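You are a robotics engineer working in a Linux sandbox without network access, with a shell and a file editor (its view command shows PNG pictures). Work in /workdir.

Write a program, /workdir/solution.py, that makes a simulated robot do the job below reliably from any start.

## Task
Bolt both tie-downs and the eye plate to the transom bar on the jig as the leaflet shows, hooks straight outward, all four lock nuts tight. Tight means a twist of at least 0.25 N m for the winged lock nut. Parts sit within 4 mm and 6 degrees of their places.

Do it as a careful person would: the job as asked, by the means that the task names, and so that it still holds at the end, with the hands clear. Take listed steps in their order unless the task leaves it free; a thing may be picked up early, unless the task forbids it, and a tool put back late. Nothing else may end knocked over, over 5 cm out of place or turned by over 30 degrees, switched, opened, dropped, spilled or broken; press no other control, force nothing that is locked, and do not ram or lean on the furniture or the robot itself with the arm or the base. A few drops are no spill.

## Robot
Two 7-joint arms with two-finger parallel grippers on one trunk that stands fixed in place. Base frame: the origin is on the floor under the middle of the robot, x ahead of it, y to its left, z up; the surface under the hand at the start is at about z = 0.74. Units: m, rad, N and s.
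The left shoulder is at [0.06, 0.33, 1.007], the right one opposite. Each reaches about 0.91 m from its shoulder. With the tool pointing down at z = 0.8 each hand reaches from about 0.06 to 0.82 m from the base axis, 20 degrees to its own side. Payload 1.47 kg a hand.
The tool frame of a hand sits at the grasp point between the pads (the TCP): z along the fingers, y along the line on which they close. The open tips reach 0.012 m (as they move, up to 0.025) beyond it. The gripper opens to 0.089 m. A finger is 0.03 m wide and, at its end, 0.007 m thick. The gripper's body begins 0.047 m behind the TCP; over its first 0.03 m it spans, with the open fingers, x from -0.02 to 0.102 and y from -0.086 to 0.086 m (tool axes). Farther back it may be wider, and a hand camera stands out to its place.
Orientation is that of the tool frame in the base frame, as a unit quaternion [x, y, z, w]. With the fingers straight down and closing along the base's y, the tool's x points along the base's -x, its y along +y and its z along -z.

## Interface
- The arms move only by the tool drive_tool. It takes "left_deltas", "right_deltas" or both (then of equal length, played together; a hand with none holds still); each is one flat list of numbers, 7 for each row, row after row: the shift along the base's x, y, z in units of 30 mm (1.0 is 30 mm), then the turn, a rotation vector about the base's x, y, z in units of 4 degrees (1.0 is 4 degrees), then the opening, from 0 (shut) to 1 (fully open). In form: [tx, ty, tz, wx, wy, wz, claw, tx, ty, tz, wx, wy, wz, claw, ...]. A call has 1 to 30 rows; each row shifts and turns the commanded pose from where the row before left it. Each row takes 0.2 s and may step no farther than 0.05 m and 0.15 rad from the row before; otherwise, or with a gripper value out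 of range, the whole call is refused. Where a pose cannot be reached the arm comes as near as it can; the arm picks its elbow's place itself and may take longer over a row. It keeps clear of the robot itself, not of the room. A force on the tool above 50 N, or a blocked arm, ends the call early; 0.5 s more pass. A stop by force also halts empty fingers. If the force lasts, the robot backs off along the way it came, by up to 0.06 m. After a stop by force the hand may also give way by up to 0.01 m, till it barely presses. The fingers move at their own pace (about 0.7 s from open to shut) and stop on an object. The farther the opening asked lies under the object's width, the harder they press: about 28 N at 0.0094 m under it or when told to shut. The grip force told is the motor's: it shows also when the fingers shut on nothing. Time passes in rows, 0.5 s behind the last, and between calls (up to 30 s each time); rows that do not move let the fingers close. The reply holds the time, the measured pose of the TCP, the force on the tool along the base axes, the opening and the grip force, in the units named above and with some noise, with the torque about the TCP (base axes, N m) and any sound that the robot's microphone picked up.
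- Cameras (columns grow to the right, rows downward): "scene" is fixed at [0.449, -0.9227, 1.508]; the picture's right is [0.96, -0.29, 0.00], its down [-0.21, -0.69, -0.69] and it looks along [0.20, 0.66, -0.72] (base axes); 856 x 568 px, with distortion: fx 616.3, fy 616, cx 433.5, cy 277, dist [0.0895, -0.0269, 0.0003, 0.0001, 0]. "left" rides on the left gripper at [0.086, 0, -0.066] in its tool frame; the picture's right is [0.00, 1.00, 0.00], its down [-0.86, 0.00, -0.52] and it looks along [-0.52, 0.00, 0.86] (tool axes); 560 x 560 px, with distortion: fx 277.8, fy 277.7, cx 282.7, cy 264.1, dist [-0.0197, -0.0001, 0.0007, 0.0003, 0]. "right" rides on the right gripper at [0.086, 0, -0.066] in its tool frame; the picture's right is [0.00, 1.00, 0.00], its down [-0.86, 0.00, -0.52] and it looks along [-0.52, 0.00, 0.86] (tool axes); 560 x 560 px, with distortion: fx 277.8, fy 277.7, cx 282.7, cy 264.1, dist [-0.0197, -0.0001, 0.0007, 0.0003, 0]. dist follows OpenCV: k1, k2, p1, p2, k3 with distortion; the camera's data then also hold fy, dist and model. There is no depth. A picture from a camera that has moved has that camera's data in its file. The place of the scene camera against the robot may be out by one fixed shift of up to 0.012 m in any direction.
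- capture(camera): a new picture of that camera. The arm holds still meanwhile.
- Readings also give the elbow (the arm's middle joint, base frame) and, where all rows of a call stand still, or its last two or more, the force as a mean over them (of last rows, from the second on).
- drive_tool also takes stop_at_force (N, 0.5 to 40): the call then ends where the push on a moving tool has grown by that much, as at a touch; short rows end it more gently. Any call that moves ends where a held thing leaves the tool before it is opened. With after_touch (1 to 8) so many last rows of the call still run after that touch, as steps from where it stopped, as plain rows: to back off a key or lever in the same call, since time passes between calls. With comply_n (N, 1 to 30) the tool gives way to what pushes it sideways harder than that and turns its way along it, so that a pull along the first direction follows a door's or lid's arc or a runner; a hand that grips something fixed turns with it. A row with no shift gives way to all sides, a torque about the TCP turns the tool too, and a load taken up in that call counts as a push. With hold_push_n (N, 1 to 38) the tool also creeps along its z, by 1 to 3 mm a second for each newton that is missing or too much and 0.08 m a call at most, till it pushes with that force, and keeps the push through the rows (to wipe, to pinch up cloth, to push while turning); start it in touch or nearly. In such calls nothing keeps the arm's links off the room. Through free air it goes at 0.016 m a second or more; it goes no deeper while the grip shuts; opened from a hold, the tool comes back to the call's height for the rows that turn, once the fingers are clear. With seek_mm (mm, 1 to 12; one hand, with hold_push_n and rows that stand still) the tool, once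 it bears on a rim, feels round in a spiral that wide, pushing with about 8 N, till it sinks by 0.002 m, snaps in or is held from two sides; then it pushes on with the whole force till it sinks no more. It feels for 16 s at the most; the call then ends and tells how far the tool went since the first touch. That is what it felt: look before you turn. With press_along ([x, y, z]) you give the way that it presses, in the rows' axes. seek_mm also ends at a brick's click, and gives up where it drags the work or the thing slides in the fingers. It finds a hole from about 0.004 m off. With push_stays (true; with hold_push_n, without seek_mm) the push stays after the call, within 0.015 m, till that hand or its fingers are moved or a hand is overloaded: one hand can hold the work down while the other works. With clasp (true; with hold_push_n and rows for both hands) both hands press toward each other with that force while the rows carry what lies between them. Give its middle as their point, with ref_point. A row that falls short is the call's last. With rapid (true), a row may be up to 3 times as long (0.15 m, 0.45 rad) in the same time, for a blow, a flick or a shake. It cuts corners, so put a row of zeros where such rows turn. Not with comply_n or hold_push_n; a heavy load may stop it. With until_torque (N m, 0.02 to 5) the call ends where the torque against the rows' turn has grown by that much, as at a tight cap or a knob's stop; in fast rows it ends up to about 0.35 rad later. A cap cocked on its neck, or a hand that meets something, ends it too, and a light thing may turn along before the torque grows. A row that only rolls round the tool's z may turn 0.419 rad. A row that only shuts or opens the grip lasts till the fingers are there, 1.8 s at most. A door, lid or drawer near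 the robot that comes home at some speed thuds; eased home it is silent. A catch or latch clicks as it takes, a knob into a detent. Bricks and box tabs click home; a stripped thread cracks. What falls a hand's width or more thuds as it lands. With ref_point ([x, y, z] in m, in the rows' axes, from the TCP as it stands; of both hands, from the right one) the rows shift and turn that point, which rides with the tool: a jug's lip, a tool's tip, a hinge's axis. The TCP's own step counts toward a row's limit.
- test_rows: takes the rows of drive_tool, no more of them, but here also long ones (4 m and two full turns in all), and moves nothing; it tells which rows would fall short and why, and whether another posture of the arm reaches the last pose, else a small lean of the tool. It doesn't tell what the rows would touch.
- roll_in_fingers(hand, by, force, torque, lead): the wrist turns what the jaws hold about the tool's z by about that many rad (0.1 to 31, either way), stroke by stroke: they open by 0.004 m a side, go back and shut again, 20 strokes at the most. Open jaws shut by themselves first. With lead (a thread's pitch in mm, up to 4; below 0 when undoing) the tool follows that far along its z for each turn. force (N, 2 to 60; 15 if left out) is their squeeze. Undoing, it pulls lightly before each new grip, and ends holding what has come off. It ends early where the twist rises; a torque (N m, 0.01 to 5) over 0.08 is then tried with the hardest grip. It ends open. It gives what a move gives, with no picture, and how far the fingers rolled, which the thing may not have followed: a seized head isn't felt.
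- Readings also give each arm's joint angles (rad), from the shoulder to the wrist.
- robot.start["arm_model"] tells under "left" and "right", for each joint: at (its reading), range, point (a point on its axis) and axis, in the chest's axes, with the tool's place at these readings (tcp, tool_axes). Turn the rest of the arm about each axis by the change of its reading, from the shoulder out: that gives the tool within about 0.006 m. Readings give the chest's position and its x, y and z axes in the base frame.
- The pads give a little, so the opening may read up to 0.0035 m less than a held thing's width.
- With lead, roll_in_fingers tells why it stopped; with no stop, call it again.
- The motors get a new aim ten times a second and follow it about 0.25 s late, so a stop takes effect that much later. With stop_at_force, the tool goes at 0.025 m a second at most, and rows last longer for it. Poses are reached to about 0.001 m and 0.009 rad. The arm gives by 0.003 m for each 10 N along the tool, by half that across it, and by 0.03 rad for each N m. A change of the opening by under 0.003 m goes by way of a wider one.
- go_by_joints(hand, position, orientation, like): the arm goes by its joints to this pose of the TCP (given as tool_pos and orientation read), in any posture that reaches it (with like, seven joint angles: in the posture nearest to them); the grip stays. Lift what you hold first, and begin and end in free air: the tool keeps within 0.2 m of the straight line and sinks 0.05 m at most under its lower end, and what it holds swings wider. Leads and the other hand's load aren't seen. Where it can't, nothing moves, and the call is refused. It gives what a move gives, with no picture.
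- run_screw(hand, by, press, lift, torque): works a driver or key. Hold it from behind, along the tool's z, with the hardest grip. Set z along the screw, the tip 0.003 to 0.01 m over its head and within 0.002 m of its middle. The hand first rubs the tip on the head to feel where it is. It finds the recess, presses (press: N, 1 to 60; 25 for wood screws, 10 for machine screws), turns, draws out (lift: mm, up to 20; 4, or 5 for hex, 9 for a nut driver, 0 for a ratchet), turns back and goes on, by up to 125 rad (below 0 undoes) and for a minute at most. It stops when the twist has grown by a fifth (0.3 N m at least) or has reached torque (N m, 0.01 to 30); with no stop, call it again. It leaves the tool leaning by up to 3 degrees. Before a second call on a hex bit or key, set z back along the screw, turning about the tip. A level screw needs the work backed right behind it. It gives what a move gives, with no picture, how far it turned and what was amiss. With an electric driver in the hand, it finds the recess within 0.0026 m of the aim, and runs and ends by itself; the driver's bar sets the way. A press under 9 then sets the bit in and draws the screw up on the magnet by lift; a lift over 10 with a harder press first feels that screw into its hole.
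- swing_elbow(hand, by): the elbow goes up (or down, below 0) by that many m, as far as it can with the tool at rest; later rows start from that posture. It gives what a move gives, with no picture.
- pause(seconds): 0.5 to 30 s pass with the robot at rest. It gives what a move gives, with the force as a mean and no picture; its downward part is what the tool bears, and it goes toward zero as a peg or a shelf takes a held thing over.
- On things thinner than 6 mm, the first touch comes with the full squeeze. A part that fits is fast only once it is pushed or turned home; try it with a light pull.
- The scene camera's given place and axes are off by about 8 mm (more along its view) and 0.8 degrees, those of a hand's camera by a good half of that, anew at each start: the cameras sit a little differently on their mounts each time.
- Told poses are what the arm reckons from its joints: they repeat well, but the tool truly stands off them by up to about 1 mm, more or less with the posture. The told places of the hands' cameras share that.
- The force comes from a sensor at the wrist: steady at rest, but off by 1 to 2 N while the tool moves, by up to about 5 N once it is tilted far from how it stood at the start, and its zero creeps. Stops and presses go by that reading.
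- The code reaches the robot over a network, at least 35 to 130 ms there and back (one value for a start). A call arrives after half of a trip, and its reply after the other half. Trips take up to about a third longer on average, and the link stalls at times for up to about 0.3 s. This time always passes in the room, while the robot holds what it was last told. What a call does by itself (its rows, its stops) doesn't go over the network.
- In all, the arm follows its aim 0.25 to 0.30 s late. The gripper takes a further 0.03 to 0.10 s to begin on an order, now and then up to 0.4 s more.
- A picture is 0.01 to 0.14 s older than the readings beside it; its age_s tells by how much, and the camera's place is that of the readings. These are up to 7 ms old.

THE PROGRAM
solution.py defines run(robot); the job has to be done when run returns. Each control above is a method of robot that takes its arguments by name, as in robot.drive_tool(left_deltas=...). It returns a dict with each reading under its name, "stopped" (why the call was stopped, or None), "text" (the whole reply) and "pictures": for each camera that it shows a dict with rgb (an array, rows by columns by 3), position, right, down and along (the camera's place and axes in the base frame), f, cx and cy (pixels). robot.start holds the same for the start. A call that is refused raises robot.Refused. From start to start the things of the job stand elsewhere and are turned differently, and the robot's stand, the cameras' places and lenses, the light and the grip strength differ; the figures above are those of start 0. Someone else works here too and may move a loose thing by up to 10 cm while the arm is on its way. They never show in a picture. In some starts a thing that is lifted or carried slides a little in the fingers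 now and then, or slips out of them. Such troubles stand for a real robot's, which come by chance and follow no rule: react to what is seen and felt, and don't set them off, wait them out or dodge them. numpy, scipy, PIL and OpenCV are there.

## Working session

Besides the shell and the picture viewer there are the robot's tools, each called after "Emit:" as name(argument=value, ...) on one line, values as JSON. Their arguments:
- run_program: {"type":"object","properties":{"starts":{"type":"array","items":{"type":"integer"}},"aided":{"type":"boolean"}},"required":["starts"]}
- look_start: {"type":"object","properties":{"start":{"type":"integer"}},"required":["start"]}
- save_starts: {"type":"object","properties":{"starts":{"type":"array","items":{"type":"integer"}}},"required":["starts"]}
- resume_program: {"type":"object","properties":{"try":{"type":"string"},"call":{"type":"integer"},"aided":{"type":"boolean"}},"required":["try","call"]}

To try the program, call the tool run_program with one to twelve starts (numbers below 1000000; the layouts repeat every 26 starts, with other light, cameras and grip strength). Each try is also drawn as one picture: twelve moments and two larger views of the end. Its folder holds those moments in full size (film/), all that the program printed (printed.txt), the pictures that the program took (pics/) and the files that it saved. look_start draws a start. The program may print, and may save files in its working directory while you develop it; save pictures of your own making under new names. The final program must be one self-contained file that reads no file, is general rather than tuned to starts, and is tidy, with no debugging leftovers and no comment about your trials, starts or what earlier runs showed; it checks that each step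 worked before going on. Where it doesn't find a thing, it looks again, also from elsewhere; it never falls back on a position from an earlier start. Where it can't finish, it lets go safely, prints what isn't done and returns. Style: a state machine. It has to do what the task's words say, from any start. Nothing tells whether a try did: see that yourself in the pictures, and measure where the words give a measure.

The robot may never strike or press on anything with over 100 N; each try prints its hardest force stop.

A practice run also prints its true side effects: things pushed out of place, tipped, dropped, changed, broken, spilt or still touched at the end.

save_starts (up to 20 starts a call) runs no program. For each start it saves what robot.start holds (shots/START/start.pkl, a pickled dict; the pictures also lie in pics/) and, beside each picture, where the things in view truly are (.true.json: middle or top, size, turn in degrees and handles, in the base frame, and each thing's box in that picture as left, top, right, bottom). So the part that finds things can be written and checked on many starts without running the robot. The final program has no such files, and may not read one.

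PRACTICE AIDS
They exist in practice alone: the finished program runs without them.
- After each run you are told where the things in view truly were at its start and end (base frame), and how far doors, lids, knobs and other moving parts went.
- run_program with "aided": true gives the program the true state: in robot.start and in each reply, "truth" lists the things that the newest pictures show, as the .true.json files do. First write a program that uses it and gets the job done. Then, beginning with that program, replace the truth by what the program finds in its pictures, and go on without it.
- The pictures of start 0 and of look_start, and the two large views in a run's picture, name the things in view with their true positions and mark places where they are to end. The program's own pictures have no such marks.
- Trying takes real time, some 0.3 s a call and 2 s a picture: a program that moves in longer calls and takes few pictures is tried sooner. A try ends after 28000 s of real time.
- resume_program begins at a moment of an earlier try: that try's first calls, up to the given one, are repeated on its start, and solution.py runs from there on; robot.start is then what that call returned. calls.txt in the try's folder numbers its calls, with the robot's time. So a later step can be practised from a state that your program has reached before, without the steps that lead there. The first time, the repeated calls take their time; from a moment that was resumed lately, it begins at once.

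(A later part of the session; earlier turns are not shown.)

```bash
cd /workdir; cat src/j_job.py | sed -n 331,600p; cat fake.py
```

```text
    def beside(self, tool):
        """The poses next to this one from which the camera looks past the fingers at the seat."""
        sideways = at_height(tool.axes[:, 1], 0)
        sideways *= np.sign(sideways @ (self.arm.shoulder - tool.place))
        if self.kind in (BAR, TIE):
            return [tool + sideways * share * (0.06 if self.kind is BAR else 0.042) for share in (1, 1.3, -1)]
        return [backed(tool, 0.035) + sideways * distance for distance in (0, 0.045, -0.045)]

    def sight_in_hand(self, view, play):
        """Corrects where the part sits in the fingers, if the view tells; it may have sunk more than risen."""
        pose, sunk = view.tool @ self.held, 0.55 * play[2] * UP
        pads = Pose(view.tool.place, lean_and_heading(view.tool.axes)[1])
        seen, support = sight(view, view.showing(self.kind.shape.edges, pose), pose - sunk, play, pads - sunk)
        dbg("in hand", (seen.place - pose.place) @ pads.axes / MM, lean_of(seen.axes) / DEG, support)  #D
        if support > (SURE if self.kind.large else FAINT):
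            self.held = view.tool.inverse @ seen

    def align(self):
        """Sights the seat and the part in one picture from beside the seat, so that the arm's own errors drop out."""
        plan, kind, jig = self.plan, self.kind, self.bench.jig
        marks, best, base = seat_marks(kind, plan.seat), FAIR, jig.pose
        enough, distrust = (0.5, 0.0) if kind in (BOLT, BAR, EYE) else (0.75, 0.08 / MM)
        for tool in self.beside(plan.goal @ self.held.inverse + (kind.entry + 0.02) * UP):
            view = self.look(self.arm, tool)
            seen, support = self.bench.pinpoint(view, marks, jig.pose, on_level(4.5 * MM), self.bench.mounted)
            dbg("seat", (seen.place - jig.pose.place) / MM, support)  #D
            if (trust := support - distrust * apart(seen.place, jig.pose.place)) > best:
                best, base = trust, seen
            if best > enough:
                break
        plan.goal.place = base.carry(kind.seats[plan.seat].place)
        if kind.play:
            self.sight_in_hand(view, kind.play)
        return State.INSERT

    def insert(self):
        """Lowers the part on its seat by feel, and tries a little to the side where it does not go on."""
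        arm, plan, kind = self.arm, self.plan, self.kind
        seated = plan.goal @ self.held.inverse
        seated += yawed(lean_and_heading(seated.axes)[1]) @ NUDGES[self.misses]
        drop = max(plan.grasp.lifted.drop, kind.slides)
        arm.move(seated + (self.clear_at + (6 * MM if self.misses > 1 else SLIDE + 4 * MM)) * UP, step=0.012)
        touched = lower(arm, seated + self.clear_at * UP, 3, 2 * MM, self.held.place)
        dbg("above", touched, ((arm.pose @ self.held).place - plan.goal.place) / MM, err(kind, arm.pose @ self.held, arm))  #D
        height = arm.pose.place[2] - seated.place[2] if touched else np.inf
        passed, jammed = kind.entry - 4 * MM, drop + 16 * MM
        while height == np.inf or drop + 2.5 * MM < height < min(passed, jammed):
            before, way = height, arm.pose.place[2] - seated.place[2] - drop + 2 * MM
            step = 1.5 * MM if height < np.inf else MM + way / 60
            arm.move(arm.aim - way * UP, step=step, stop_at_force=3 + kind.weight / 2)
            height = arm.pose.place[2] - seated.place[2]
            dbg("touch", ((arm.pose @ self.held).place - plan.goal.place) / MM, drop / MM, arm.reading("ft_force"))  #D
            if height > before - MM or kind is NUT:
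                break
        self.check_hold()
        if kind is NUT:
            return State.THREAD
        if kind is BOLT:
            height = self.wriggle(seated)
        if height > passed and (kind is not BOLT or abs(height - kind.entry) < 2 * MM):
            return self.missed(height)
        if kind.large:
            self.sight_in_hand(arm.picture(), (2 * MM, MM, 2 * MM, 0, 12 * DEG, 0))
            if height > jammed or lean_of((arm.pose @ self.held).axes) > 3 * DEG:
                raise Trouble(f"the {kind.name} is caught on a bolt")
        self.release()
        return self.first_check()

    def wriggle(self, seated):
        """Turns a bolt that has stopped short to and fro, till its head drops into the socket. Returns its height."""
        arm = self.arm
        for angle in np.array([0, 9, -9, 18, -18, 30]) * DEG:
            if (height := arm.pose.place[2] - seated.place[2]) < 2.5 * MM:
                break
            arm.move(Pose((arm.aim @ self.held).place, yawed(angle) @ self.plan.goal.axes) @ self.held.inverse)
            arm.move(arm.aim - (height + 2 * MM) * UP, step=MM, stop_at_force=3)
            dbg("WRIGGLE", angle / DEG, height / MM, (arm.pose.place[2] - seated.place[2]) / MM, show=True)  #D
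        return arm.pose.place[2] - seated.place[2]

    def missed(self, height):
        self.misses, self.clear_at = self.misses + 1, max(self.clear_at, height + 2 * MM)
        dbg("MISS", self.kind.name, height / MM, show=True)  #D
        self.arm.move(self.arm.aim + 8 * MM * UP, step=4 * MM)
        if self.misses == len(NUDGES):
            self.setbacks += len(NUDGES)
            raise Trouble(f"the {self.kind.name} does not go on")
        return State.ALIGN if self.misses == 1 else State.INSERT

    def first_check(self):
        """What a part that was let go at its seat asks for first: a bolt leans easily until the bar holds it."""
        self.thing.pose, self.misses = self.plan.goal, 0
        return State.CHECK_BOLT if self.kind in (BOLT, WIDE) else State.CHECK

    def glances(self, point, from_here=False):
        """Pictures of the point, one after another from different sides."""
        arm = self.arm
        tools = [gaze(arm, point, arm.outward(point) + swing * DEG, 0.175, tilt * DEG)
                 for swing, tilt in ((0, 10), (50, 20), (-50, 0))]
        return (self.look(arm, tool) for tool in [arm.aim] * from_here + tools)

    def confirm(self):
        """How well the camera confirms that the part stands on its seat."""
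        kind, best = self.kind, 0.0
        pose, edges = self.bench.seat_pose(kind, self.plan.seat), kind.shape.top
        for view in self.glances(pose.carry(edges[:, :3].mean(0)), kind.large):
            seen, support = self.bench.pinpoint(view, edges, pose, on_level(4 * MM, 3 * DEG * kind.large))
            dbg("check", kind.name, (seen.place - pose.place) / MM, wrap(seen.yaw - pose.yaw) / DEG, support, err(kind, pose))  #D
            if apart(seen.place, pose.place) < 3.5 * MM and (best := max(best, support)) > SURE:
                break
        return best

    @property
    def socket(self):
        """Where the bolt belongs that is being worked at."""
        return self.bench.seat_pose(BOLT, self.plan.seat)

    def check_bolt(self):
        """Looks whether the bolt stands upright in its socket."""
        upright = any(shows_bolt(view, self.socket) for view in self.glances(self.socket.carry(BOLT.shape.top[0, :3])))
        if not upright and self.misses < 2:
            self.misses += 1
            return self.setback("the bolt does not stand upright", State.STRAIGHTEN)
        if self.kind is not BOLT:
            return State.CHECK
        self.thing.seat = self.plan.seat if upright else None
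        return State.CHOOSE if upright else self.setback("the bolt is not in its socket", State.LOCATE)

    def straighten(self):
        """Rights a leaning bolt by shutting the fingers round its shank, from two sides in turn."""
        arm, socket = self.arm, self.socket
        for swing in (45, -45):
            tool = socket @ pinch_at((0, 0, 50), 9.5, arm.outward(socket.place) / DEG + swing, 20, 10).tool
            arm.grip(64 * MM)
            self.go(arm, tool + 0.04 * UP)
            if not lower(arm, tool, 3, 4 * MM):
                for opening in (40, 26, 17, 11.5, 30):
                    arm.grip(opening * MM)
            arm.move(arm.aim + 0.04 * UP, step=0.01)
        return State.CHECK_BOLT

    def check(self):
        """Looks whether the part sits on its seat. In doubt, it makes sure that the part does not lie beside it."""
        support = self.confirm()
        if support <= SURE:  #D
            dbg("UNCONFIRMED", self.kind.name, support, show=True)  #D
        if support < FAINT or support <= SURE and self.look_around() and not self.bench.notice_seat(self.thing):
            return self.setback(f"the {self.kind.name} is not on its seat", State.LOCATE)
        self.thing.seat = self.plan.seat
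        return State.CHOOSE

    def thread(self):
        """Turns the nut on under a light push, and tries with a light pull whether the thread has caught."""
        arm = self.arm
        for _ in range(2):
            nut = arm.aim @ self.held - 1.5 * MM * UP
            arm.follow([Pose(nut.place, yawed(-angle) @ nut.axes) @ self.held.inverse
                        for angle in np.linspace(0, NUT.twist / 2, 8)])
            dbg("twist", ((arm.pose @ self.held).place - self.plan.goal.place) / MM, arm.reading("ft_force"), arm.twist)  #D
            arm.move(arm.aim - 5 * MM * UP, step=0.7 * MM, stop_at_force=2.5)
        nut = arm.pose @ self.held
        arm.move(arm.aim + 4.5 * MM * UP, step=0.6 * MM, stop_at_force=3)
        rise = (arm.pose @ self.held).place[2] - nut.place[2]
        dbg("pull", (nut.place - self.plan.goal.place) / MM, rise / MM, arm.reading("ft_force"))  #D
        if rise > 1.5 * MM:
            return self.missed(nut.place[2] - self.plan.goal.place[2])
        self.release()
        self.fork = Fork(arm, Pose(at_height((nut.place + self.plan.goal.place) / 2, nut.place[2]), nut.yaw))
        self.misses = 0
        return State.RUN_DOWN

    def run_down(self):
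        """One stroke of the fingers on the wings."""
        fork = self.fork
        if not fork.engage():
            self.misses += 1
            dbg("FORK MISS", show=True)  #D
            if self.misses > 6:
                raise Trouble("the fingers do not come down on the wings")
            fork.wings += 35 * DEG
            return State.RUN_DOWN
        stopped = fork.turn_to(fork.LAST, 0.41 if fork.turns < FEWEST_TURNS else 0.15, until_torque=SNUG)
        dbg("stroke", fork.turns, bool(stopped), fork.twist, fork.zero, self.arm.width / MM, self.arm.reading("ft_force"), fork.lean / DEG)  #D
        if stopped or fork.heading > fork.LAST + 0.2 or fork.twist > SNUG:
            return State.TIGHTEN
        if fork.turns < MOST_TURNS:
            return State.RUN_DOWN
        self.fork = None
        self.arm.follow(fork.way_out())
        return self.setback("the nut does not get tight", State.LOCATE)

    def tighten(self):
        """Turns on in small steps until the torque, read at rest, is well over what is asked."""
        arm, fork = self.arm, self.fork
        for _ in range(60):
            if fork.heading < -150 * DEG:
                return State.RUN_DOWN
            if stopped := fork.turn_to(fork.heading - (0.1 if fork.twist < TIGHT else 0.02), 0.06, rest=2):
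                raise Trouble(f"the fingers were stopped on the nut: {stopped}")
            dbg("tighten", fork.turns, fork.heading / DEG, fork.twist, arm.width / MM, arm.reading("ft_force"))  #D
            if fork.twist >= TIGHT:
                break
        else:
            raise Trouble("the nut's torque does not build up")
        dbg("TIGHT", fork.turns, fork.twist, show=True)  #D
        arm.follow(fork.way_out())
        self.thing.pose = Pose(self.plan.goal.place, fork.outward + fork.wings)
        self.thing.seat, self.fork = self.plan.seat, None
        if fork.turns < FEWEST_TURNS:
            self.faults.append("a wing nut binds before it is down")
        return State.CHOOSE

    # ------------------------------------------------------------ setbacks and the end

    def recover(self):
        """Gets the hand clear. What it still holds is put down for a new grip; what it has lost is looked for."""
        arm, thing, plan = self.arm, self.thing, self.plan
        if thing is None or thing.seat is not None:
            return State.SEARCH if self.bench.things else State.SURVEY
        if self.held:
            thing.pose = arm.pose @ self.held
        if not (self.held and arm.holds):
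            self.held = None
            arm.grip(arm.width + 7 * MM)
        arm.move(arm.aim + 0.04 * UP, step=0.01)
        dbg("recover", bool(self.held), pz(thing.pose), err(self.kind, thing.pose, arm), show=True)  #D
        if self.fork:
            self.fork.engaged, self.misses = False, 0
            return State.RUN_DOWN
        if not self.held:
            at_seat = plan.seat is not None and apart(thing.pose.place, plan.goal.place) < 8 * MM
            return self.first_check() if at_seat and self.kind is not NUT else State.LOCATE
        if thing.fallen:
            return State.SET_DOWN
        plan = self.planner.by_stages(thing, self.bench.besides(thing), self.bench.overhang(thing), plan)
        if plan.thing is None:
            return State.FINISH
        self.plan = plan
        return State.SET_DOWN

    def finish(self):
        """Lowers what is still held until it rests, lets go of it and takes both hands away."""
        if self.held:
            self.arm.move(self.arm.aim - (self.arm.aim.place[2] - TABLE) * UP, step=3 * MM, stop_at_force=4)
            self.release()
        for arm in self.arms:
            self.park(arm)
        return State.DONE


def run(robot):
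    Job(Link(robot)).run()
"""offline smoke test of the state machine: fake.py layout [seed]  (seed>0 injects failures)"""
from dev import *
import random, io, contextlib
import dev; dev.dbg=lambda *a,**k:(print(*a) if 'Error' in str(a[0]) else None); dev.checkpoint=lambda *a: None
dev.traceback=__import__('traceback'); dev.err=lambda *a: ""
class Refused(Exception): pass
class Robot:
    Refused=Refused
    def __init__(s,i,p):
        s.start=pickle.load(open(f'/workdir/shots/{i}/start.pkl','rb')); s.now=dict(s.start); s.p=p; s.n=0
        s.pose={k:Pose(s.start[k+'_tool_pos'],Rotation.from_quat(s.start[k+'_orientation']).as_matrix()) for k in('left','right')}
        s.cam={k:s.pose[k].inverse@told_pose(s.start['pictures'][k]) for k in s.pose}
    def reply(s,stopped=None):
        s.n+=1; r=dict(s.now); r['stopped']=stopped; r['time_s']=s.n
        for k,p in s.pose.items():
            r[k+'_tool_pos']=p.place.tolist(); r[k+'_orientation']=Rotation.from_matrix(p.axes).as_quat().tolist(); r[k+'_joint angles']=[0,0,1.1*(random.random()<s.p),0,0,0.7,0]
            f=s.job.fork; r[k+'_wrist_torque']=(-p.axes[:,2]*(max(0,f.turns-5.8)*8 if f and f.engaged else 0)).tolist()
        s.now=r; return r
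    def go_by_joints(s,hand,position,orientation,like): s.pose[hand]=Pose(position,Rotation.from_quat(orientation).as_matrix()); return s.reply()
    def capture(s,camera):
        r=s.reply(); c=s.pose[camera]@s.cam[camera]
        r['pictures']={camera:dict(s.start['pictures'][camera],position=c.place,right=c.axes[:,0],down=c.axes[:,1],along=c.axes[:,2])}; return r
    def drive_tool(s,**a):
        k='left' if 'left_deltas' in a else 'right'; rows=np.reshape(a[k+'_deltas'],(-1,7)); j=s.job; stop=None
        assert 1<=len(rows)<=30 and (rows[:,6]>=0).all() and (rows[:,6]<=1).all()
        ax=s.pose[k].axes
        for r in rows:
            lim=0.419 if np.linalg.norm(np.cross(r[3:6],ax[:,2]))<0.02*np.linalg.norm(r[3:6]) and np.linalg.norm(r[:3])<0.04 else 0.15
            if np.linalg.norm(r[:3])*.03>.05 or np.linalg.norm(r[3:6])*4*DEG>lim: print('ROW TOO LONG',j.state,r); raise Refused('row')
            ax=turn(r[3:6]*4*DEG)@ax
        if j.state is State.THREAD and rows[0,2]>0 and 'stop_at_force' in a and random.random()>3*s.p: rows=rows[:0]; stop='pull'
        elif random.random()<s.p/4: rows=rows[:len(rows)//2]; stop=random.choice(['force','a thing has left the tool' if j.held else 'blocked'])
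        for r in rows: s.pose[k]=Pose(s.pose[k].place+r[:3]*.03,turn(r[3:6]*4*DEG)@s.pose[k].axes)
        w=a[k+'_deltas'][-1]*FULL_OPENING
        if (j.held or j.state is State.PICK) and j.arm.side==k and not (stop and 'left' in stop): w=max(w,j.plan.grasp.width-MM)
        s.now[k+'_grip_width']=w
        return s.reply(stop)
def trial(i,seed):
    random.seed(seed); R=Robot(i,0.03*(seed>0)); j=R.job=Job(Link(R)); B=j.bench; true=bench(i); seen=set()
    dev.solve_mount=lambda v,m:(np.zeros(6),500)
    def stock(views):
        if not B.things: B.things+=true.things
        for t in true.things:
            if t not in B.things: t.rack=None; t.pose=Pose((0.55,-0.45,TABLE)); B.things.append(t)
    B.take_stock=stock; B.review=lambda v:None
    pin=B.pinpoint
    def pinpoint(view,edges,pose,freedom,landmarks=()):
        if (j.state,j.kind) not in seen: seen.add((j.state,j.kind)); pin(view,edges,pose,freedom,landmarks)
        return pose,(0.9 if random.random()>(20 if j.state in(State.CHECK,State.CHECK_BOLT) else 2)*R.p*(seed%2)+R.p else random.choice([0.1,0.4]))
    B.pinpoint=pinpoint
    fa=B.find_again
    def again(t,views,m,r,po):
        if t.kind not in seen and t.kind.grasps and seed==1: seen.add(t.kind); k=dict(t.__dict__); B.find_again=fa; kr=t.rack and dict(t.rack.__dict__); fa(t,views,m,r,po); B.find_again=again; t.__dict__.update(k); t.rack and t.rack.__dict__.update(kr)
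        if j.state is State.CHECK or random.random()<.1: return False
        if t.rack and random.random()<.3: t.pose=t.rack.pose@t.nook; return True
        if j.state is State.LOCATE and not (t.loose and apart(t.pose.place,j.plan.goal.place)<.03 and j.plan.seat is None and random.random()<.8):
            t.rack=None; t.posture=random.choice(po); O=Obstacles(B.besides(t)+B.overhang(t)); S=B.spots; S=S[(O.gaps(S,.05)>.045)&(S[:,0]<.7)]
            if t.kind is BAR: t.pose=true0[BAR]
            else: t.pose=Pose(random.choice(S),random.uniform(0,7))@t.posture.pose
        return True
    true0={t.kind:t.pose for t in true.things}
    B.find_again=again
    t0=time.time(); j.run(); print('== layout',i,'seed',seed,'calls',R.n,'setbacks',j.setbacks,round(time.time()-t0),'s')
if __name__=='__main__':
    for seed in map(int,sys.argv[2:] or [0]): trial(int(sys.argv[1]),seed)
```

```bash
cd /workdir; grep -n -E "stroke|SETBACK|TIGHT|tighten" runs/029_start152/log.txt | cut -c1-170 | head -70; cat p.out
```

```text
264:[399 707s] SETBACK SET_DOWN the part has slipped out of the fingers
317:[477 850s] SETBACK APPROACH the gold washer is not where it was seen
392:[587 1023s] stroke 0.16 False 0.04 -0.01 11.20 [ 0.8 -0.1 -0.7] 0.00
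393:[590 1031s] stroke 0.66 False 0.04 -0.01 11.60 [ 0.8  0.  -0.7] 0.00
394:[593 1039s] stroke 1.16 False 0.02 0.00 11.60 [ 0.7 -0.5 -0.6] 0.00
395:[596 1046s] stroke 1.66 False 0.04 0.00 12.00 [ 0.8 -0.3 -2. ] 0.00
396:[599 1054s] stroke 2.16 False 0.03 0.00 11.20 [ 0.6 -0.1 -0.7] 0.00
397:[602 1061s] stroke 2.66 False 0.03 -0.00 11.60 [ 0.7  0.1 -1.4] 0.00
398:[605 1068s] stroke 3.16 False 0.05 -0.01 11.20 [ 0.7 -0.3 -0.9] 0.00
399:[608 1076s] stroke 3.66 False 0.04 -0.01 11.60 [ 0.2  0.2 -0.7] 0.00
400:[611 1084s] stroke 4.16 False 0.04 -0.00 12.00 [ 0.5 -0.5 -1.1] 0.00
401:[614 1091s] stroke 4.66 False 0.03 0.00 11.60 [ 0.7  0.  -1.2] 0.00
402:[617 1099s] stroke 5.16 False 0.04 0.00 12.00 [ 0.5 -0.3 -0.8] 0.00
403:[620 1109s] stroke 5.66 False 0.05 -0.01 11.20 [ 0.8 -0.1 -0.6] 0.00
405:[623 1117s] SETBACK RUN_DOWN the part has slipped out of the fingers
411:[635 1139s] stroke 5.66 True 0.41 -0.00 6.40 [ 0.9  0.1 -0.5] 0.00
412:[636 1141s] tighten 5.66 12.94 -0.01 11.20 [ 0.5  0.1 -0.3]
413:[637 1143s] tighten 5.66 7.21 0.18 12.40 [ 0.5  0.2 -0.6]
414:[638 1145s] tighten 5.66 1.48 0.39 14.80 [ 0.7 -0.5 -0.2]
415:[639 1147s] tighten 5.66 -4.25 0.52 15.20 [ 0.7 -0.1 -0.5]
416:[639 1147s] TIGHT 5.66 0.52
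433:[667 1196s] stroke 0.62 False 0.03 -0.01 11.20 [ 0.7  0.5 -0.5] 0.00
434:[670 1204s] stroke 1.12 False 0.04 -0.01 11.60 [ 0.9  1.  -1. ] 0.00
435:[673 1212s] stroke 1.62 False 0.03 0.00 11.60 [ 1.6  1.1 -0.7] 0.00
436:[676 1220s] stroke 2.12 False 0.04 -0.01 11.20 [ 0.8  1.4 -1.2] 0.00
437:[679 1228s] stroke 2.62 False 0.04 0.00 11.60 [ 1.1  1.5 -0.7] 0.00
438:[682 1235s] stroke 3.12 False 0.03 0.00 11.60 [ 1.6  1.3 -1. ] 0.00
439:[685 1242s] stroke 3.62 False 0.03 0.00 11.20 [ 0.7  1.1 -0.4] 0.00
440:[688 1250s] stroke 4.12 False 0.02 0.00 11.60 [ 0.8  1.1 -0.8] 0.00
441:[691 1258s] stroke 4.62 False 0.04 -0.01 12.00 [ 1.9  1.4 -1.3] 0.00
442:[694 1266s] stroke 5.12 False 0.04 -0.01 11.20 [ 1.2  1.2 -1. ] 0.00
443:[697 1276s] stroke 5.62 False 0.03 -0.00 11.60 [ 0.6  0.8 -0.7] 0.00
445:[700 1284s] stroke 5.83 True 0.15 -0.02 11.20 [ 1.   0.8 -0.5] 0.00
447:[701 1286s] SETBACK TIGHTEN the part has slipped out of the fingers
450:[707 1294s] SETBACK RUN_DOWN the part has slipped out of the fingers
453:[713 1305s] SETBACK RUN_DOWN the part has slipped out of the fingers
456:[719 1317s] SETBACK RUN_DOWN the part has slipped out of the fingers
459:[725 1328s] SETBACK RUN_DOWN the part has slipped out of the fingers
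462:[731 1339s] SETBACK RUN_DOWN the part has slipped out of the fingers
465:[737 1350s] SETBACK RUN_DOWN the part has slipped out of the fingers
468:[743 1362s] SETBACK RUN_DOWN the part has slipped out of the fingers
471:[749 1373s] SETBACK RUN_DOWN the part has slipped out of the fingers
474:[755 1385s] SETBACK RUN_DOWN the part has slipped out of the fingers
477:[761 1396s] SETBACK RUN_DOWN the part has slipped out of the fingers
480:[767 1407s] SETBACK RUN_DOWN the part has slipped out of the fingers
483:[773 1419s] SETBACK RUN_DOWN the part has slipped out of the fingers
486:[779 1430s] SETBACK RUN_DOWN the part has slipped out of the fingers
489:[785 1441s] SETBACK RUN_DOWN the part has slipped out of the fingers
492:[791 1453s] SETBACK RUN_DOWN the part has slipped out of the fingers
495:[797 1464s] SETBACK RUN_DOWN the part has slipped out of the fingers
498:[803 1475s] SETBACK RUN_DOWN the part has slipped out of the fingers
501:[809 1486s] SETBACK RUN_DOWN the part has slipped out of the fingers
504:[815 1497s] SETBACK RUN_DOWN the part has slipped out of the fingers
507:[821 1509s] SETBACK RUN_DOWN the part has slipped out of the fingers
510:[827 1520s] SETBACK RUN_DOWN the part has slipped out of the fingers
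```

```bash
cd /workdir; cat src/a_head.py src/b_arm.py src/dbg.py
```

```text
"""Bolts two tie-downs and an eye plate to a transom bar, as the leaflet shows."""
from contextlib import suppress
from dataclasses import dataclass, replace
from enum import Enum, auto
from functools import cache, cached_property, partial
from itertools import combinations, islice, product

import cv2
import numpy as np
from scipy.fft import fft2, ifft2, next_fast_len
from scipy.ndimage import maximum_filter
from scipy.optimize import least_squares
from scipy.spatial.distance import cdist
from scipy.spatial.transform import Rotation

MM = 0.001
DEG = np.pi / 180
UP = np.array([0.0, 0.0, 1.0])
TABLE = 0.74


class Trouble(Exception):
    """A step did not work out; the state machine decides what follows."""


class Slip(Trouble):
    """What was between the fingers has left them."""


def wrap(angle, period=2 * np.pi):
    return (angle + period / 2) % period - period / 2


def unit(angle):
    return np.array([np.cos(angle), np.sin(angle), 0.0])


def bearing(vector):
    return np.arctan2(vector[..., 1], vector[..., 0])


def turn(rotvec):
    return cv2.Rodrigues(np.asarray(rotvec, float))[0]


def rotvec(matrix):
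    return Rotation.from_matrix(matrix).as_rotvec()


def yawed(angle):
    return turn(UP * angle)


def lean_of(axes):
    return np.arccos(np.clip(axes[2, 2], -1, 1))


def at_height(point, z):
    return np.array([point[0], point[1], z])


def apart(a, b):
    """Distance of two points, seen from above."""
    return np.hypot(a[0] - b[0], a[1] - b[1])


def block(x, y, z):
    """A box between the given bounds in mm; a single number stands for both sides of zero."""
    return np.array([(-bound, bound) if np.ndim(bound) == 0 else bound for bound in (x, y, z)]).T * MM


def fill(low, high, spacing):
    """Points on the faces of a box."""
    ticks = [np.linspace(a, b, 2 + int((b - a) / spacing)) for a, b in zip(low, high)]
    points = np.array(np.meshgrid(*ticks)).reshape(3, -1).T
    return points[((points == low) | (points == high)).any(1)]


class Pose:
    """A place with axes; a single number for the axes is a turn about the upright."""

    def __init__(self, place, axes=0.0):
        self.place = np.array(place, float)
        self.axes = yawed(axes) if np.ndim(axes) == 0 else axes

    @property
    def yaw(self):
        return bearing(self.axes[:, 0])

    @property
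    def inverse(self):
        return Pose(-self.place @ self.axes, self.axes.T)

    def carry(self, points):
        return self.place + np.asarray(points) @ self.axes.T

    def __matmul__(self, other):
        return Pose(self.carry(other.place), self.axes @ other.axes)

    def __add__(self, offset):
        return Pose(self.place + offset, self.axes)

    def __sub__(self, offset):
        return Pose(self.place - offset, self.axes)


# ---------------------------------------------------------------- the arms

FINGERS_DOWN = np.diag([1.0, -1.0, -1.0])
FULL_OPENING = 0.0888
CAMERA_PLACE = np.array([0.086, 0.0, -0.066])
CAMERA_AXIS = np.array([-0.518, 0.0, 0.855])
CAMERA_DOWN = 31 * DEG
WRIST_BEHIND, WRIST_ASIDE = 0.247, 0.076
UPPER_ARM, FOREARM, FOREARM_KINK = 0.298, 0.351, 12.7 * DEG
UNDERSIDE = 0.048 * np.array([-UP] + [0.75 * unit(angle * DEG) - 0.66 * UP for angle in range(0, 360, 60)])


def attitude(heading, tilt=0.0, roll=0.0):
    """Tool axes with the camera's side toward heading; the fingers lean that way by tilt, and left by roll."""
    return yawed(heading) @ turn([roll, 0, 0]) @ turn([0, -tilt, 0]) @ FINGERS_DOWN


def lean_and_heading(axes):
    """Splits tool axes into a lean (a level rotation vector) and a heading."""
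    normal = np.array([axes[1, 2], -axes[0, 2], 0.0])
    lean = normal / np.sinc(np.arccos(np.clip(-axes[2, 2], -1, 1)) / np.pi)
    return lean, bearing((turn(-lean) @ axes)[:, 0])


def backed(tool, distance):
    """The tool's pose, moved level against its heading."""
    return tool - distance * unit(lean_and_heading(tool.axes)[1])


def tip_reach(opening):
    """How far the finger tips stand beyond the TCP: the fingers swing on links."""
    return np.sqrt(0.055 ** 2 - (opening / 2 - 0.009) ** 2) - 0.030


@cache
def hand_hull(opening):
    """Points on the fingers, their links, the gripper's body and the camera, in the tool's frame."""
    gap, tip = opening / 2, tip_reach(opening)
    knuckle = 0.059 + 0.66 * gap
    outline = [(gap, tip - 0.038), (gap, tip), (gap + 0.007, tip), (gap + 0.026, tip - 0.048), (knuckle, tip - 0.072),
               (knuckle, tip - 0.086)]
    profile = np.vstack([np.linspace(a, b, 1 + int(apart(a, b) / 0.006)) for a, b in zip(outline, outline[1:])])
    fingers = [(x, side * y, z) for x in np.linspace(-0.015, 0.015, 5) for side in (-1, 1) for y, z in profile]
    bodies = [block(28, 55, (-100, -47)), block(38, 52, (-150, -100)), block((28, 110), 18, (-85, -45)),
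              block((-62, -28), 18, (-124, -82))]
    return np.vstack([fingers] + [fill(*bounds, 9.4 * MM) for bounds in bodies])


class Link:
    """The robot and its newest readings."""

    def __init__(self, robot):
        self.robot = robot
        self.now = robot.start

    def call(self, control, **arguments):
        try:
            reply = getattr(self.robot, control)(**arguments)
        except self.robot.Refused as refusal:
            raise Trouble(f"{control} was refused: {refusal}") from refusal
        if "time_s" in reply:
            self.now = reply
        return reply


class Arm:
    """One arm: its reach, its commanded pose, its moves and its camera."""

    def __init__(self, link, side):
        self.link, self.side = link, side
        self.sign = 1 if side == "left" else -1
        self.shoulder = np.array(link.now["arm_model"][side]["point"][0]) + link.now["chest position"]
        self.camera = self.pose.inverse @ told_pose(link.now["pictures"][side])
        self.home = Pose(self.shoulder + [0.36, 0.14 * self.sign, 0.01], attitude(0.3 * self.sign, 0.2))
        self.mount = np.zeros(6)
        self.opening = FULL_OPENING
        self.aim = self.pose

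    def reading(self, name):
        return np.array(self.link.now[f"{self.side}_{name}"], float)

    @property
    def pose(self):
        return Pose(self.reading("tool_pos"), Rotation.from_quat(self.reading("orientation")).as_matrix())

    @property
    def width(self):
        return float(self.reading("grip_width"))

    @property
    def holds(self):
        """Whether something keeps the fingers from closing as far as they were told."""
        return self.width > self.opening + 1.1 * MM

    @property
    def twist(self):
        """The torque against a clockwise turn about the tool's axis."""
        return -self.reading("wrist_torque") @ self.pose.axes[:, 2]

    @property
    def askew(self):
        """Whether the elbow has wandered far to one side, or the wrist has rolled over."""
        joints = self.reading("joint angles")
        return abs(joints[2]) > 1.0 or abs(joints[4]) > 1.4 or joints[5] < 0

    def hull(self, pose, opening=None):
        """Points on the hand at this pose, and on the underside of the wrist and the forearm."""
        along, inward = pose.axes[:, 2], self.shoulder - pose.place
        aside = inward - along * (along @ inward)
        wrist = pose.place - WRIST_BEHIND * along + WRIST_ASIDE * aside / np.linalg.norm(aside)
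        spine = np.vstack([np.linspace(pose.place - 0.18 * along, wrist, 4),
                           np.linspace(wrist, 0.6 * wrist + 0.4 * self.shoulder, 8)])
        return np.vstack([pose.carry(hand_hull(round(opening or max(self.opening, self.width), 3))),
                          (spine[:, None] + UNDERSIDE).reshape(-1, 3)])

    def outward(self, point):
        return bearing(point - self.shoulder)

    def spin(self, pose):
        """How far the wrist's last joint stands from its middle at this pose."""
        return wrap(lean_and_heading(pose.axes)[1] - self.outward(pose.place))

    def spare(self, pose):
        """How much farther the arm could stretch at this pose."""
        offset = pose.place - WRIST_BEHIND * pose.axes[:, 2] - self.shoulder
        along = offset @ pose.axes[:, 2]
        return 0.644 - np.hypot(along, np.sqrt(np.abs((offset ** 2).sum(-1) - along ** 2)) - WRIST_ASIDE)

    def bend(self, pose):
        """How far the wrist is bent down at this pose; where it comes straight, it is apt to roll over."""
        along = pose.axes[:, 2]
        offset = pose.place - WRIST_BEHIND * along - self.shoulder
        level = np.hypot(offset[..., 0], offset[..., 1])
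        pitch = np.arctan2(offset[..., :2] @ along[:2] / level, -along[2])
        out, up = level - WRIST_ASIDE * np.cos(pitch), offset[..., 2] - WRIST_ASIDE * np.sin(pitch)
        span = np.hypot(out, up)
        sag = np.arccos(np.clip((span ** 2 + FOREARM ** 2 - UPPER_ARM ** 2) / (2 * span * FOREARM), -1, 1))
        return np.arctan2(out, -up) - sag - FOREARM_KINK - pitch

    def within_reach(self, pose, spare=0.0):
        """The pose, drawn toward the shoulder as far as the arm's length asks."""
        for _ in range(3):
            pose = pose + unit(self.outward(pose.place)) * min(0.0, self.spare(pose) - spare)
        return pose

    def go_by_joints(self, pose):
        """Goes to the pose in the posture with the elbow above the line to the hand."""
        like = [-self.sign * self.outward(pose.place), 0.3, 0.0, 1.8, 0.0, 0.8, self.sign * self.spin(pose)]
        self.link.call("go_by_joints", hand=self.side, position=pose.place.tolist(),
                       orientation=Rotation.from_matrix(pose.axes).as_quat().tolist(), like=[float(v) for v in like])
        self.aim = self.pose

    def line(self, start, end, step, swing=0.13):
        """Poses along a straight line; the wrist turns the way that keeps it off its end stop."""
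        first, last = (np.append(lean_and_heading(pose.axes)[0], self.outward(pose.place) + self.spin(pose))
                       for pose in (start, end))
        change = last - first
        angle = np.linalg.norm(change[:3]) + abs(change[3])
        count = int(max(1, np.ceil(np.linalg.norm(end.place - start.place) / step), np.ceil(angle / swing)))
        poses = []
        for share in np.arange(1, count + 1) / count:
            blend = first + share * change
            pose = Pose(start.place + share * (end.place - start.place), turn(blend[:3]) @ attitude(blend[3]))
            poses.append(self.within_reach(pose))
        return poses

    def follow(self, poses, **options):
        """Drives through the poses, one row each. Returns why the arm stopped early, or None."""
        for first in range(0, len(poses), 30):
            rows, aim = [], self.aim
            for pose in poses[first:first + 30]:
                rows += [*(pose.place - aim.place) / 0.03, *rotvec(pose.axes @ aim.axes.T) / (4 * DEG),
                         self.opening / FULL_OPENING]
                aim = pose
            options[f"{self.side}_deltas"] = [float(v) for v in rows]
            stopped = self.link.call("drive_tool", **options)["stopped"]
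            self.aim = self.pose if stopped else aim
            if stopped and "left the tool" in stopped:
                raise Slip("the part has slipped out of the fingers")
            if stopped:
                return stopped
        return None

    def move(self, *stations, step=0.04, rest=0, **options):
        """Goes through the stations in straight lines, then stands still for some rows."""
        poses = [self.aim]
        for station in stations:
            poses += self.line(poses[-1], station, step)
        return self.follow(poses[1:] + poses[-1:] * rest, **options)

    def grip(self, opening):
        self.opening = float(np.clip(opening, 0.0, FULL_OPENING))
        self.follow([self.aim])

    def picture(self):
        reply = self.link.call("capture", camera=self.side)
        return View(reply["pictures"][self.side], self.mount, self.camera, self.width)




# ======================= dev harness
import pickle, time, io, base64, traceback
np.set_printoptions(precision=2,suppress=True,linewidth=200)
PICS=[]; STATES=[]; TAG=['']; CALLS=[0]; T0=time.time(); LINK=[None]; LOG=[]
def dbg(*a,show=False):
    s=f'[{CALLS[0]} {LINK[0].now["time_s"]:.0f}s] '+' '.join(f'{x:.2f}' if isinstance(x,(float,np.floating)) else str(x) for x in a)
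    LOG.append(s)
    if show: print(s)
def pz(p): return f'({p.place[0]*1e3:.1f} {p.place[1]*1e3:.1f} {p.place[2]*1e3:.1f} y{p.yaw/DEG:.1f} t{np.arccos(min(1,abs(p.axes[2,2])))/DEG:.1f})'
def tru(name='',near=None):
    T=[t for t in (LINK[0].truth or []) if name in t['name']]
    if near is not None: T=sorted(T,key=lambda t:np.linalg.norm(np.array(t['centre'])-near))[:1]
    return [(t['centre'],t['yaw'],t['tilt'],t.get('foot_top_z')) for t in T]
STOP=[None]
NAMES={BOLT:('bolt',31.5),WIDE:('wide',1),GOLD:('small gold',1),BAR:('bar',19),EYE:('eye',20.5),TIE:('tie-down',31),NUT:('nut',11)}
def err(K,pose,arm=None):
    if not LINK[0].truth: return ''
    if arm: arm.picture()
    c=pose.carry(np.array([90 if K is TIE else 0,0,NAMES[K][1]])*MM); t=tru(NAMES[K][0],c)
    return f'TRUE{np.round((np.array(t[0][0])-c)/MM,1)} y{wrap(t[0][1]*DEG-pose.yaw,np.pi)/DEG:.1f} t{t[0][2]}' if t else 'TRUE?'
_picture=Arm.picture
def _pic(self):
    v=_picture(self); v.side=self.side; v.tag=TAG[0]; v.t=self.link.now['time_s']; v.q=self.reading('joint angles'); v.n=len(PICS)
    PICS.append({k:getattr(v,k) for k in ['lens','dist','width','side','tag','t','q']}|dict(rgb=cv2.imencode('.png',v.rgb)[1],mount=self.mount.copy(),
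        told_axes=v.told.axes,told_place=v.told.place,tool=v.tool.place,tool_axes=v.tool.axes,call=CALLS[0],truth=self.link.truth))
    return v
Arm.picture=_pic
_call=Link.call
Link.truth=None
def _c(self,control,**a):
    CALLS[0]+=1; r=_call(self,control,**a)
    if 'truth' in r: self.truth=r['truth']['things'] if isinstance(r['truth'],dict) else r['truth']
    self.last=r
    if r.get('stopped') and 'as much as was asked' not in r['stopped']: dbg('  stopped:',r['stopped'])
    snd=[l for l in r.get('text','').split('\n') if 'sound' in l.lower() or 'heard' in l.lower()]
    if snd: dbg('  SOUND',snd)
    return r
Link.call=_c
def checkpoint(job,label):
    if time.time()-T0>4700: raise RuntimeError('wall clock')
    TAG[0]=(job.plan.thing.kind.name+' ' if job.plan.thing else '')+label.lower()
def dev_run(robot,main):
    LINK[0]=link=Link(robot)
    job=Job(link)
    try: main(job)
    except Exception: print(traceback.format_exc()[-900:])
    finally:
        pickle.dump(PICS,open('pics.pkl','wb')); open('log.txt','w').write('\n'.join(LOG)+'\n')
        print('real',round(time.time()-T0),'sim',link.now['time_s'],'calls',CALLS[0],'pics',len(PICS))
```

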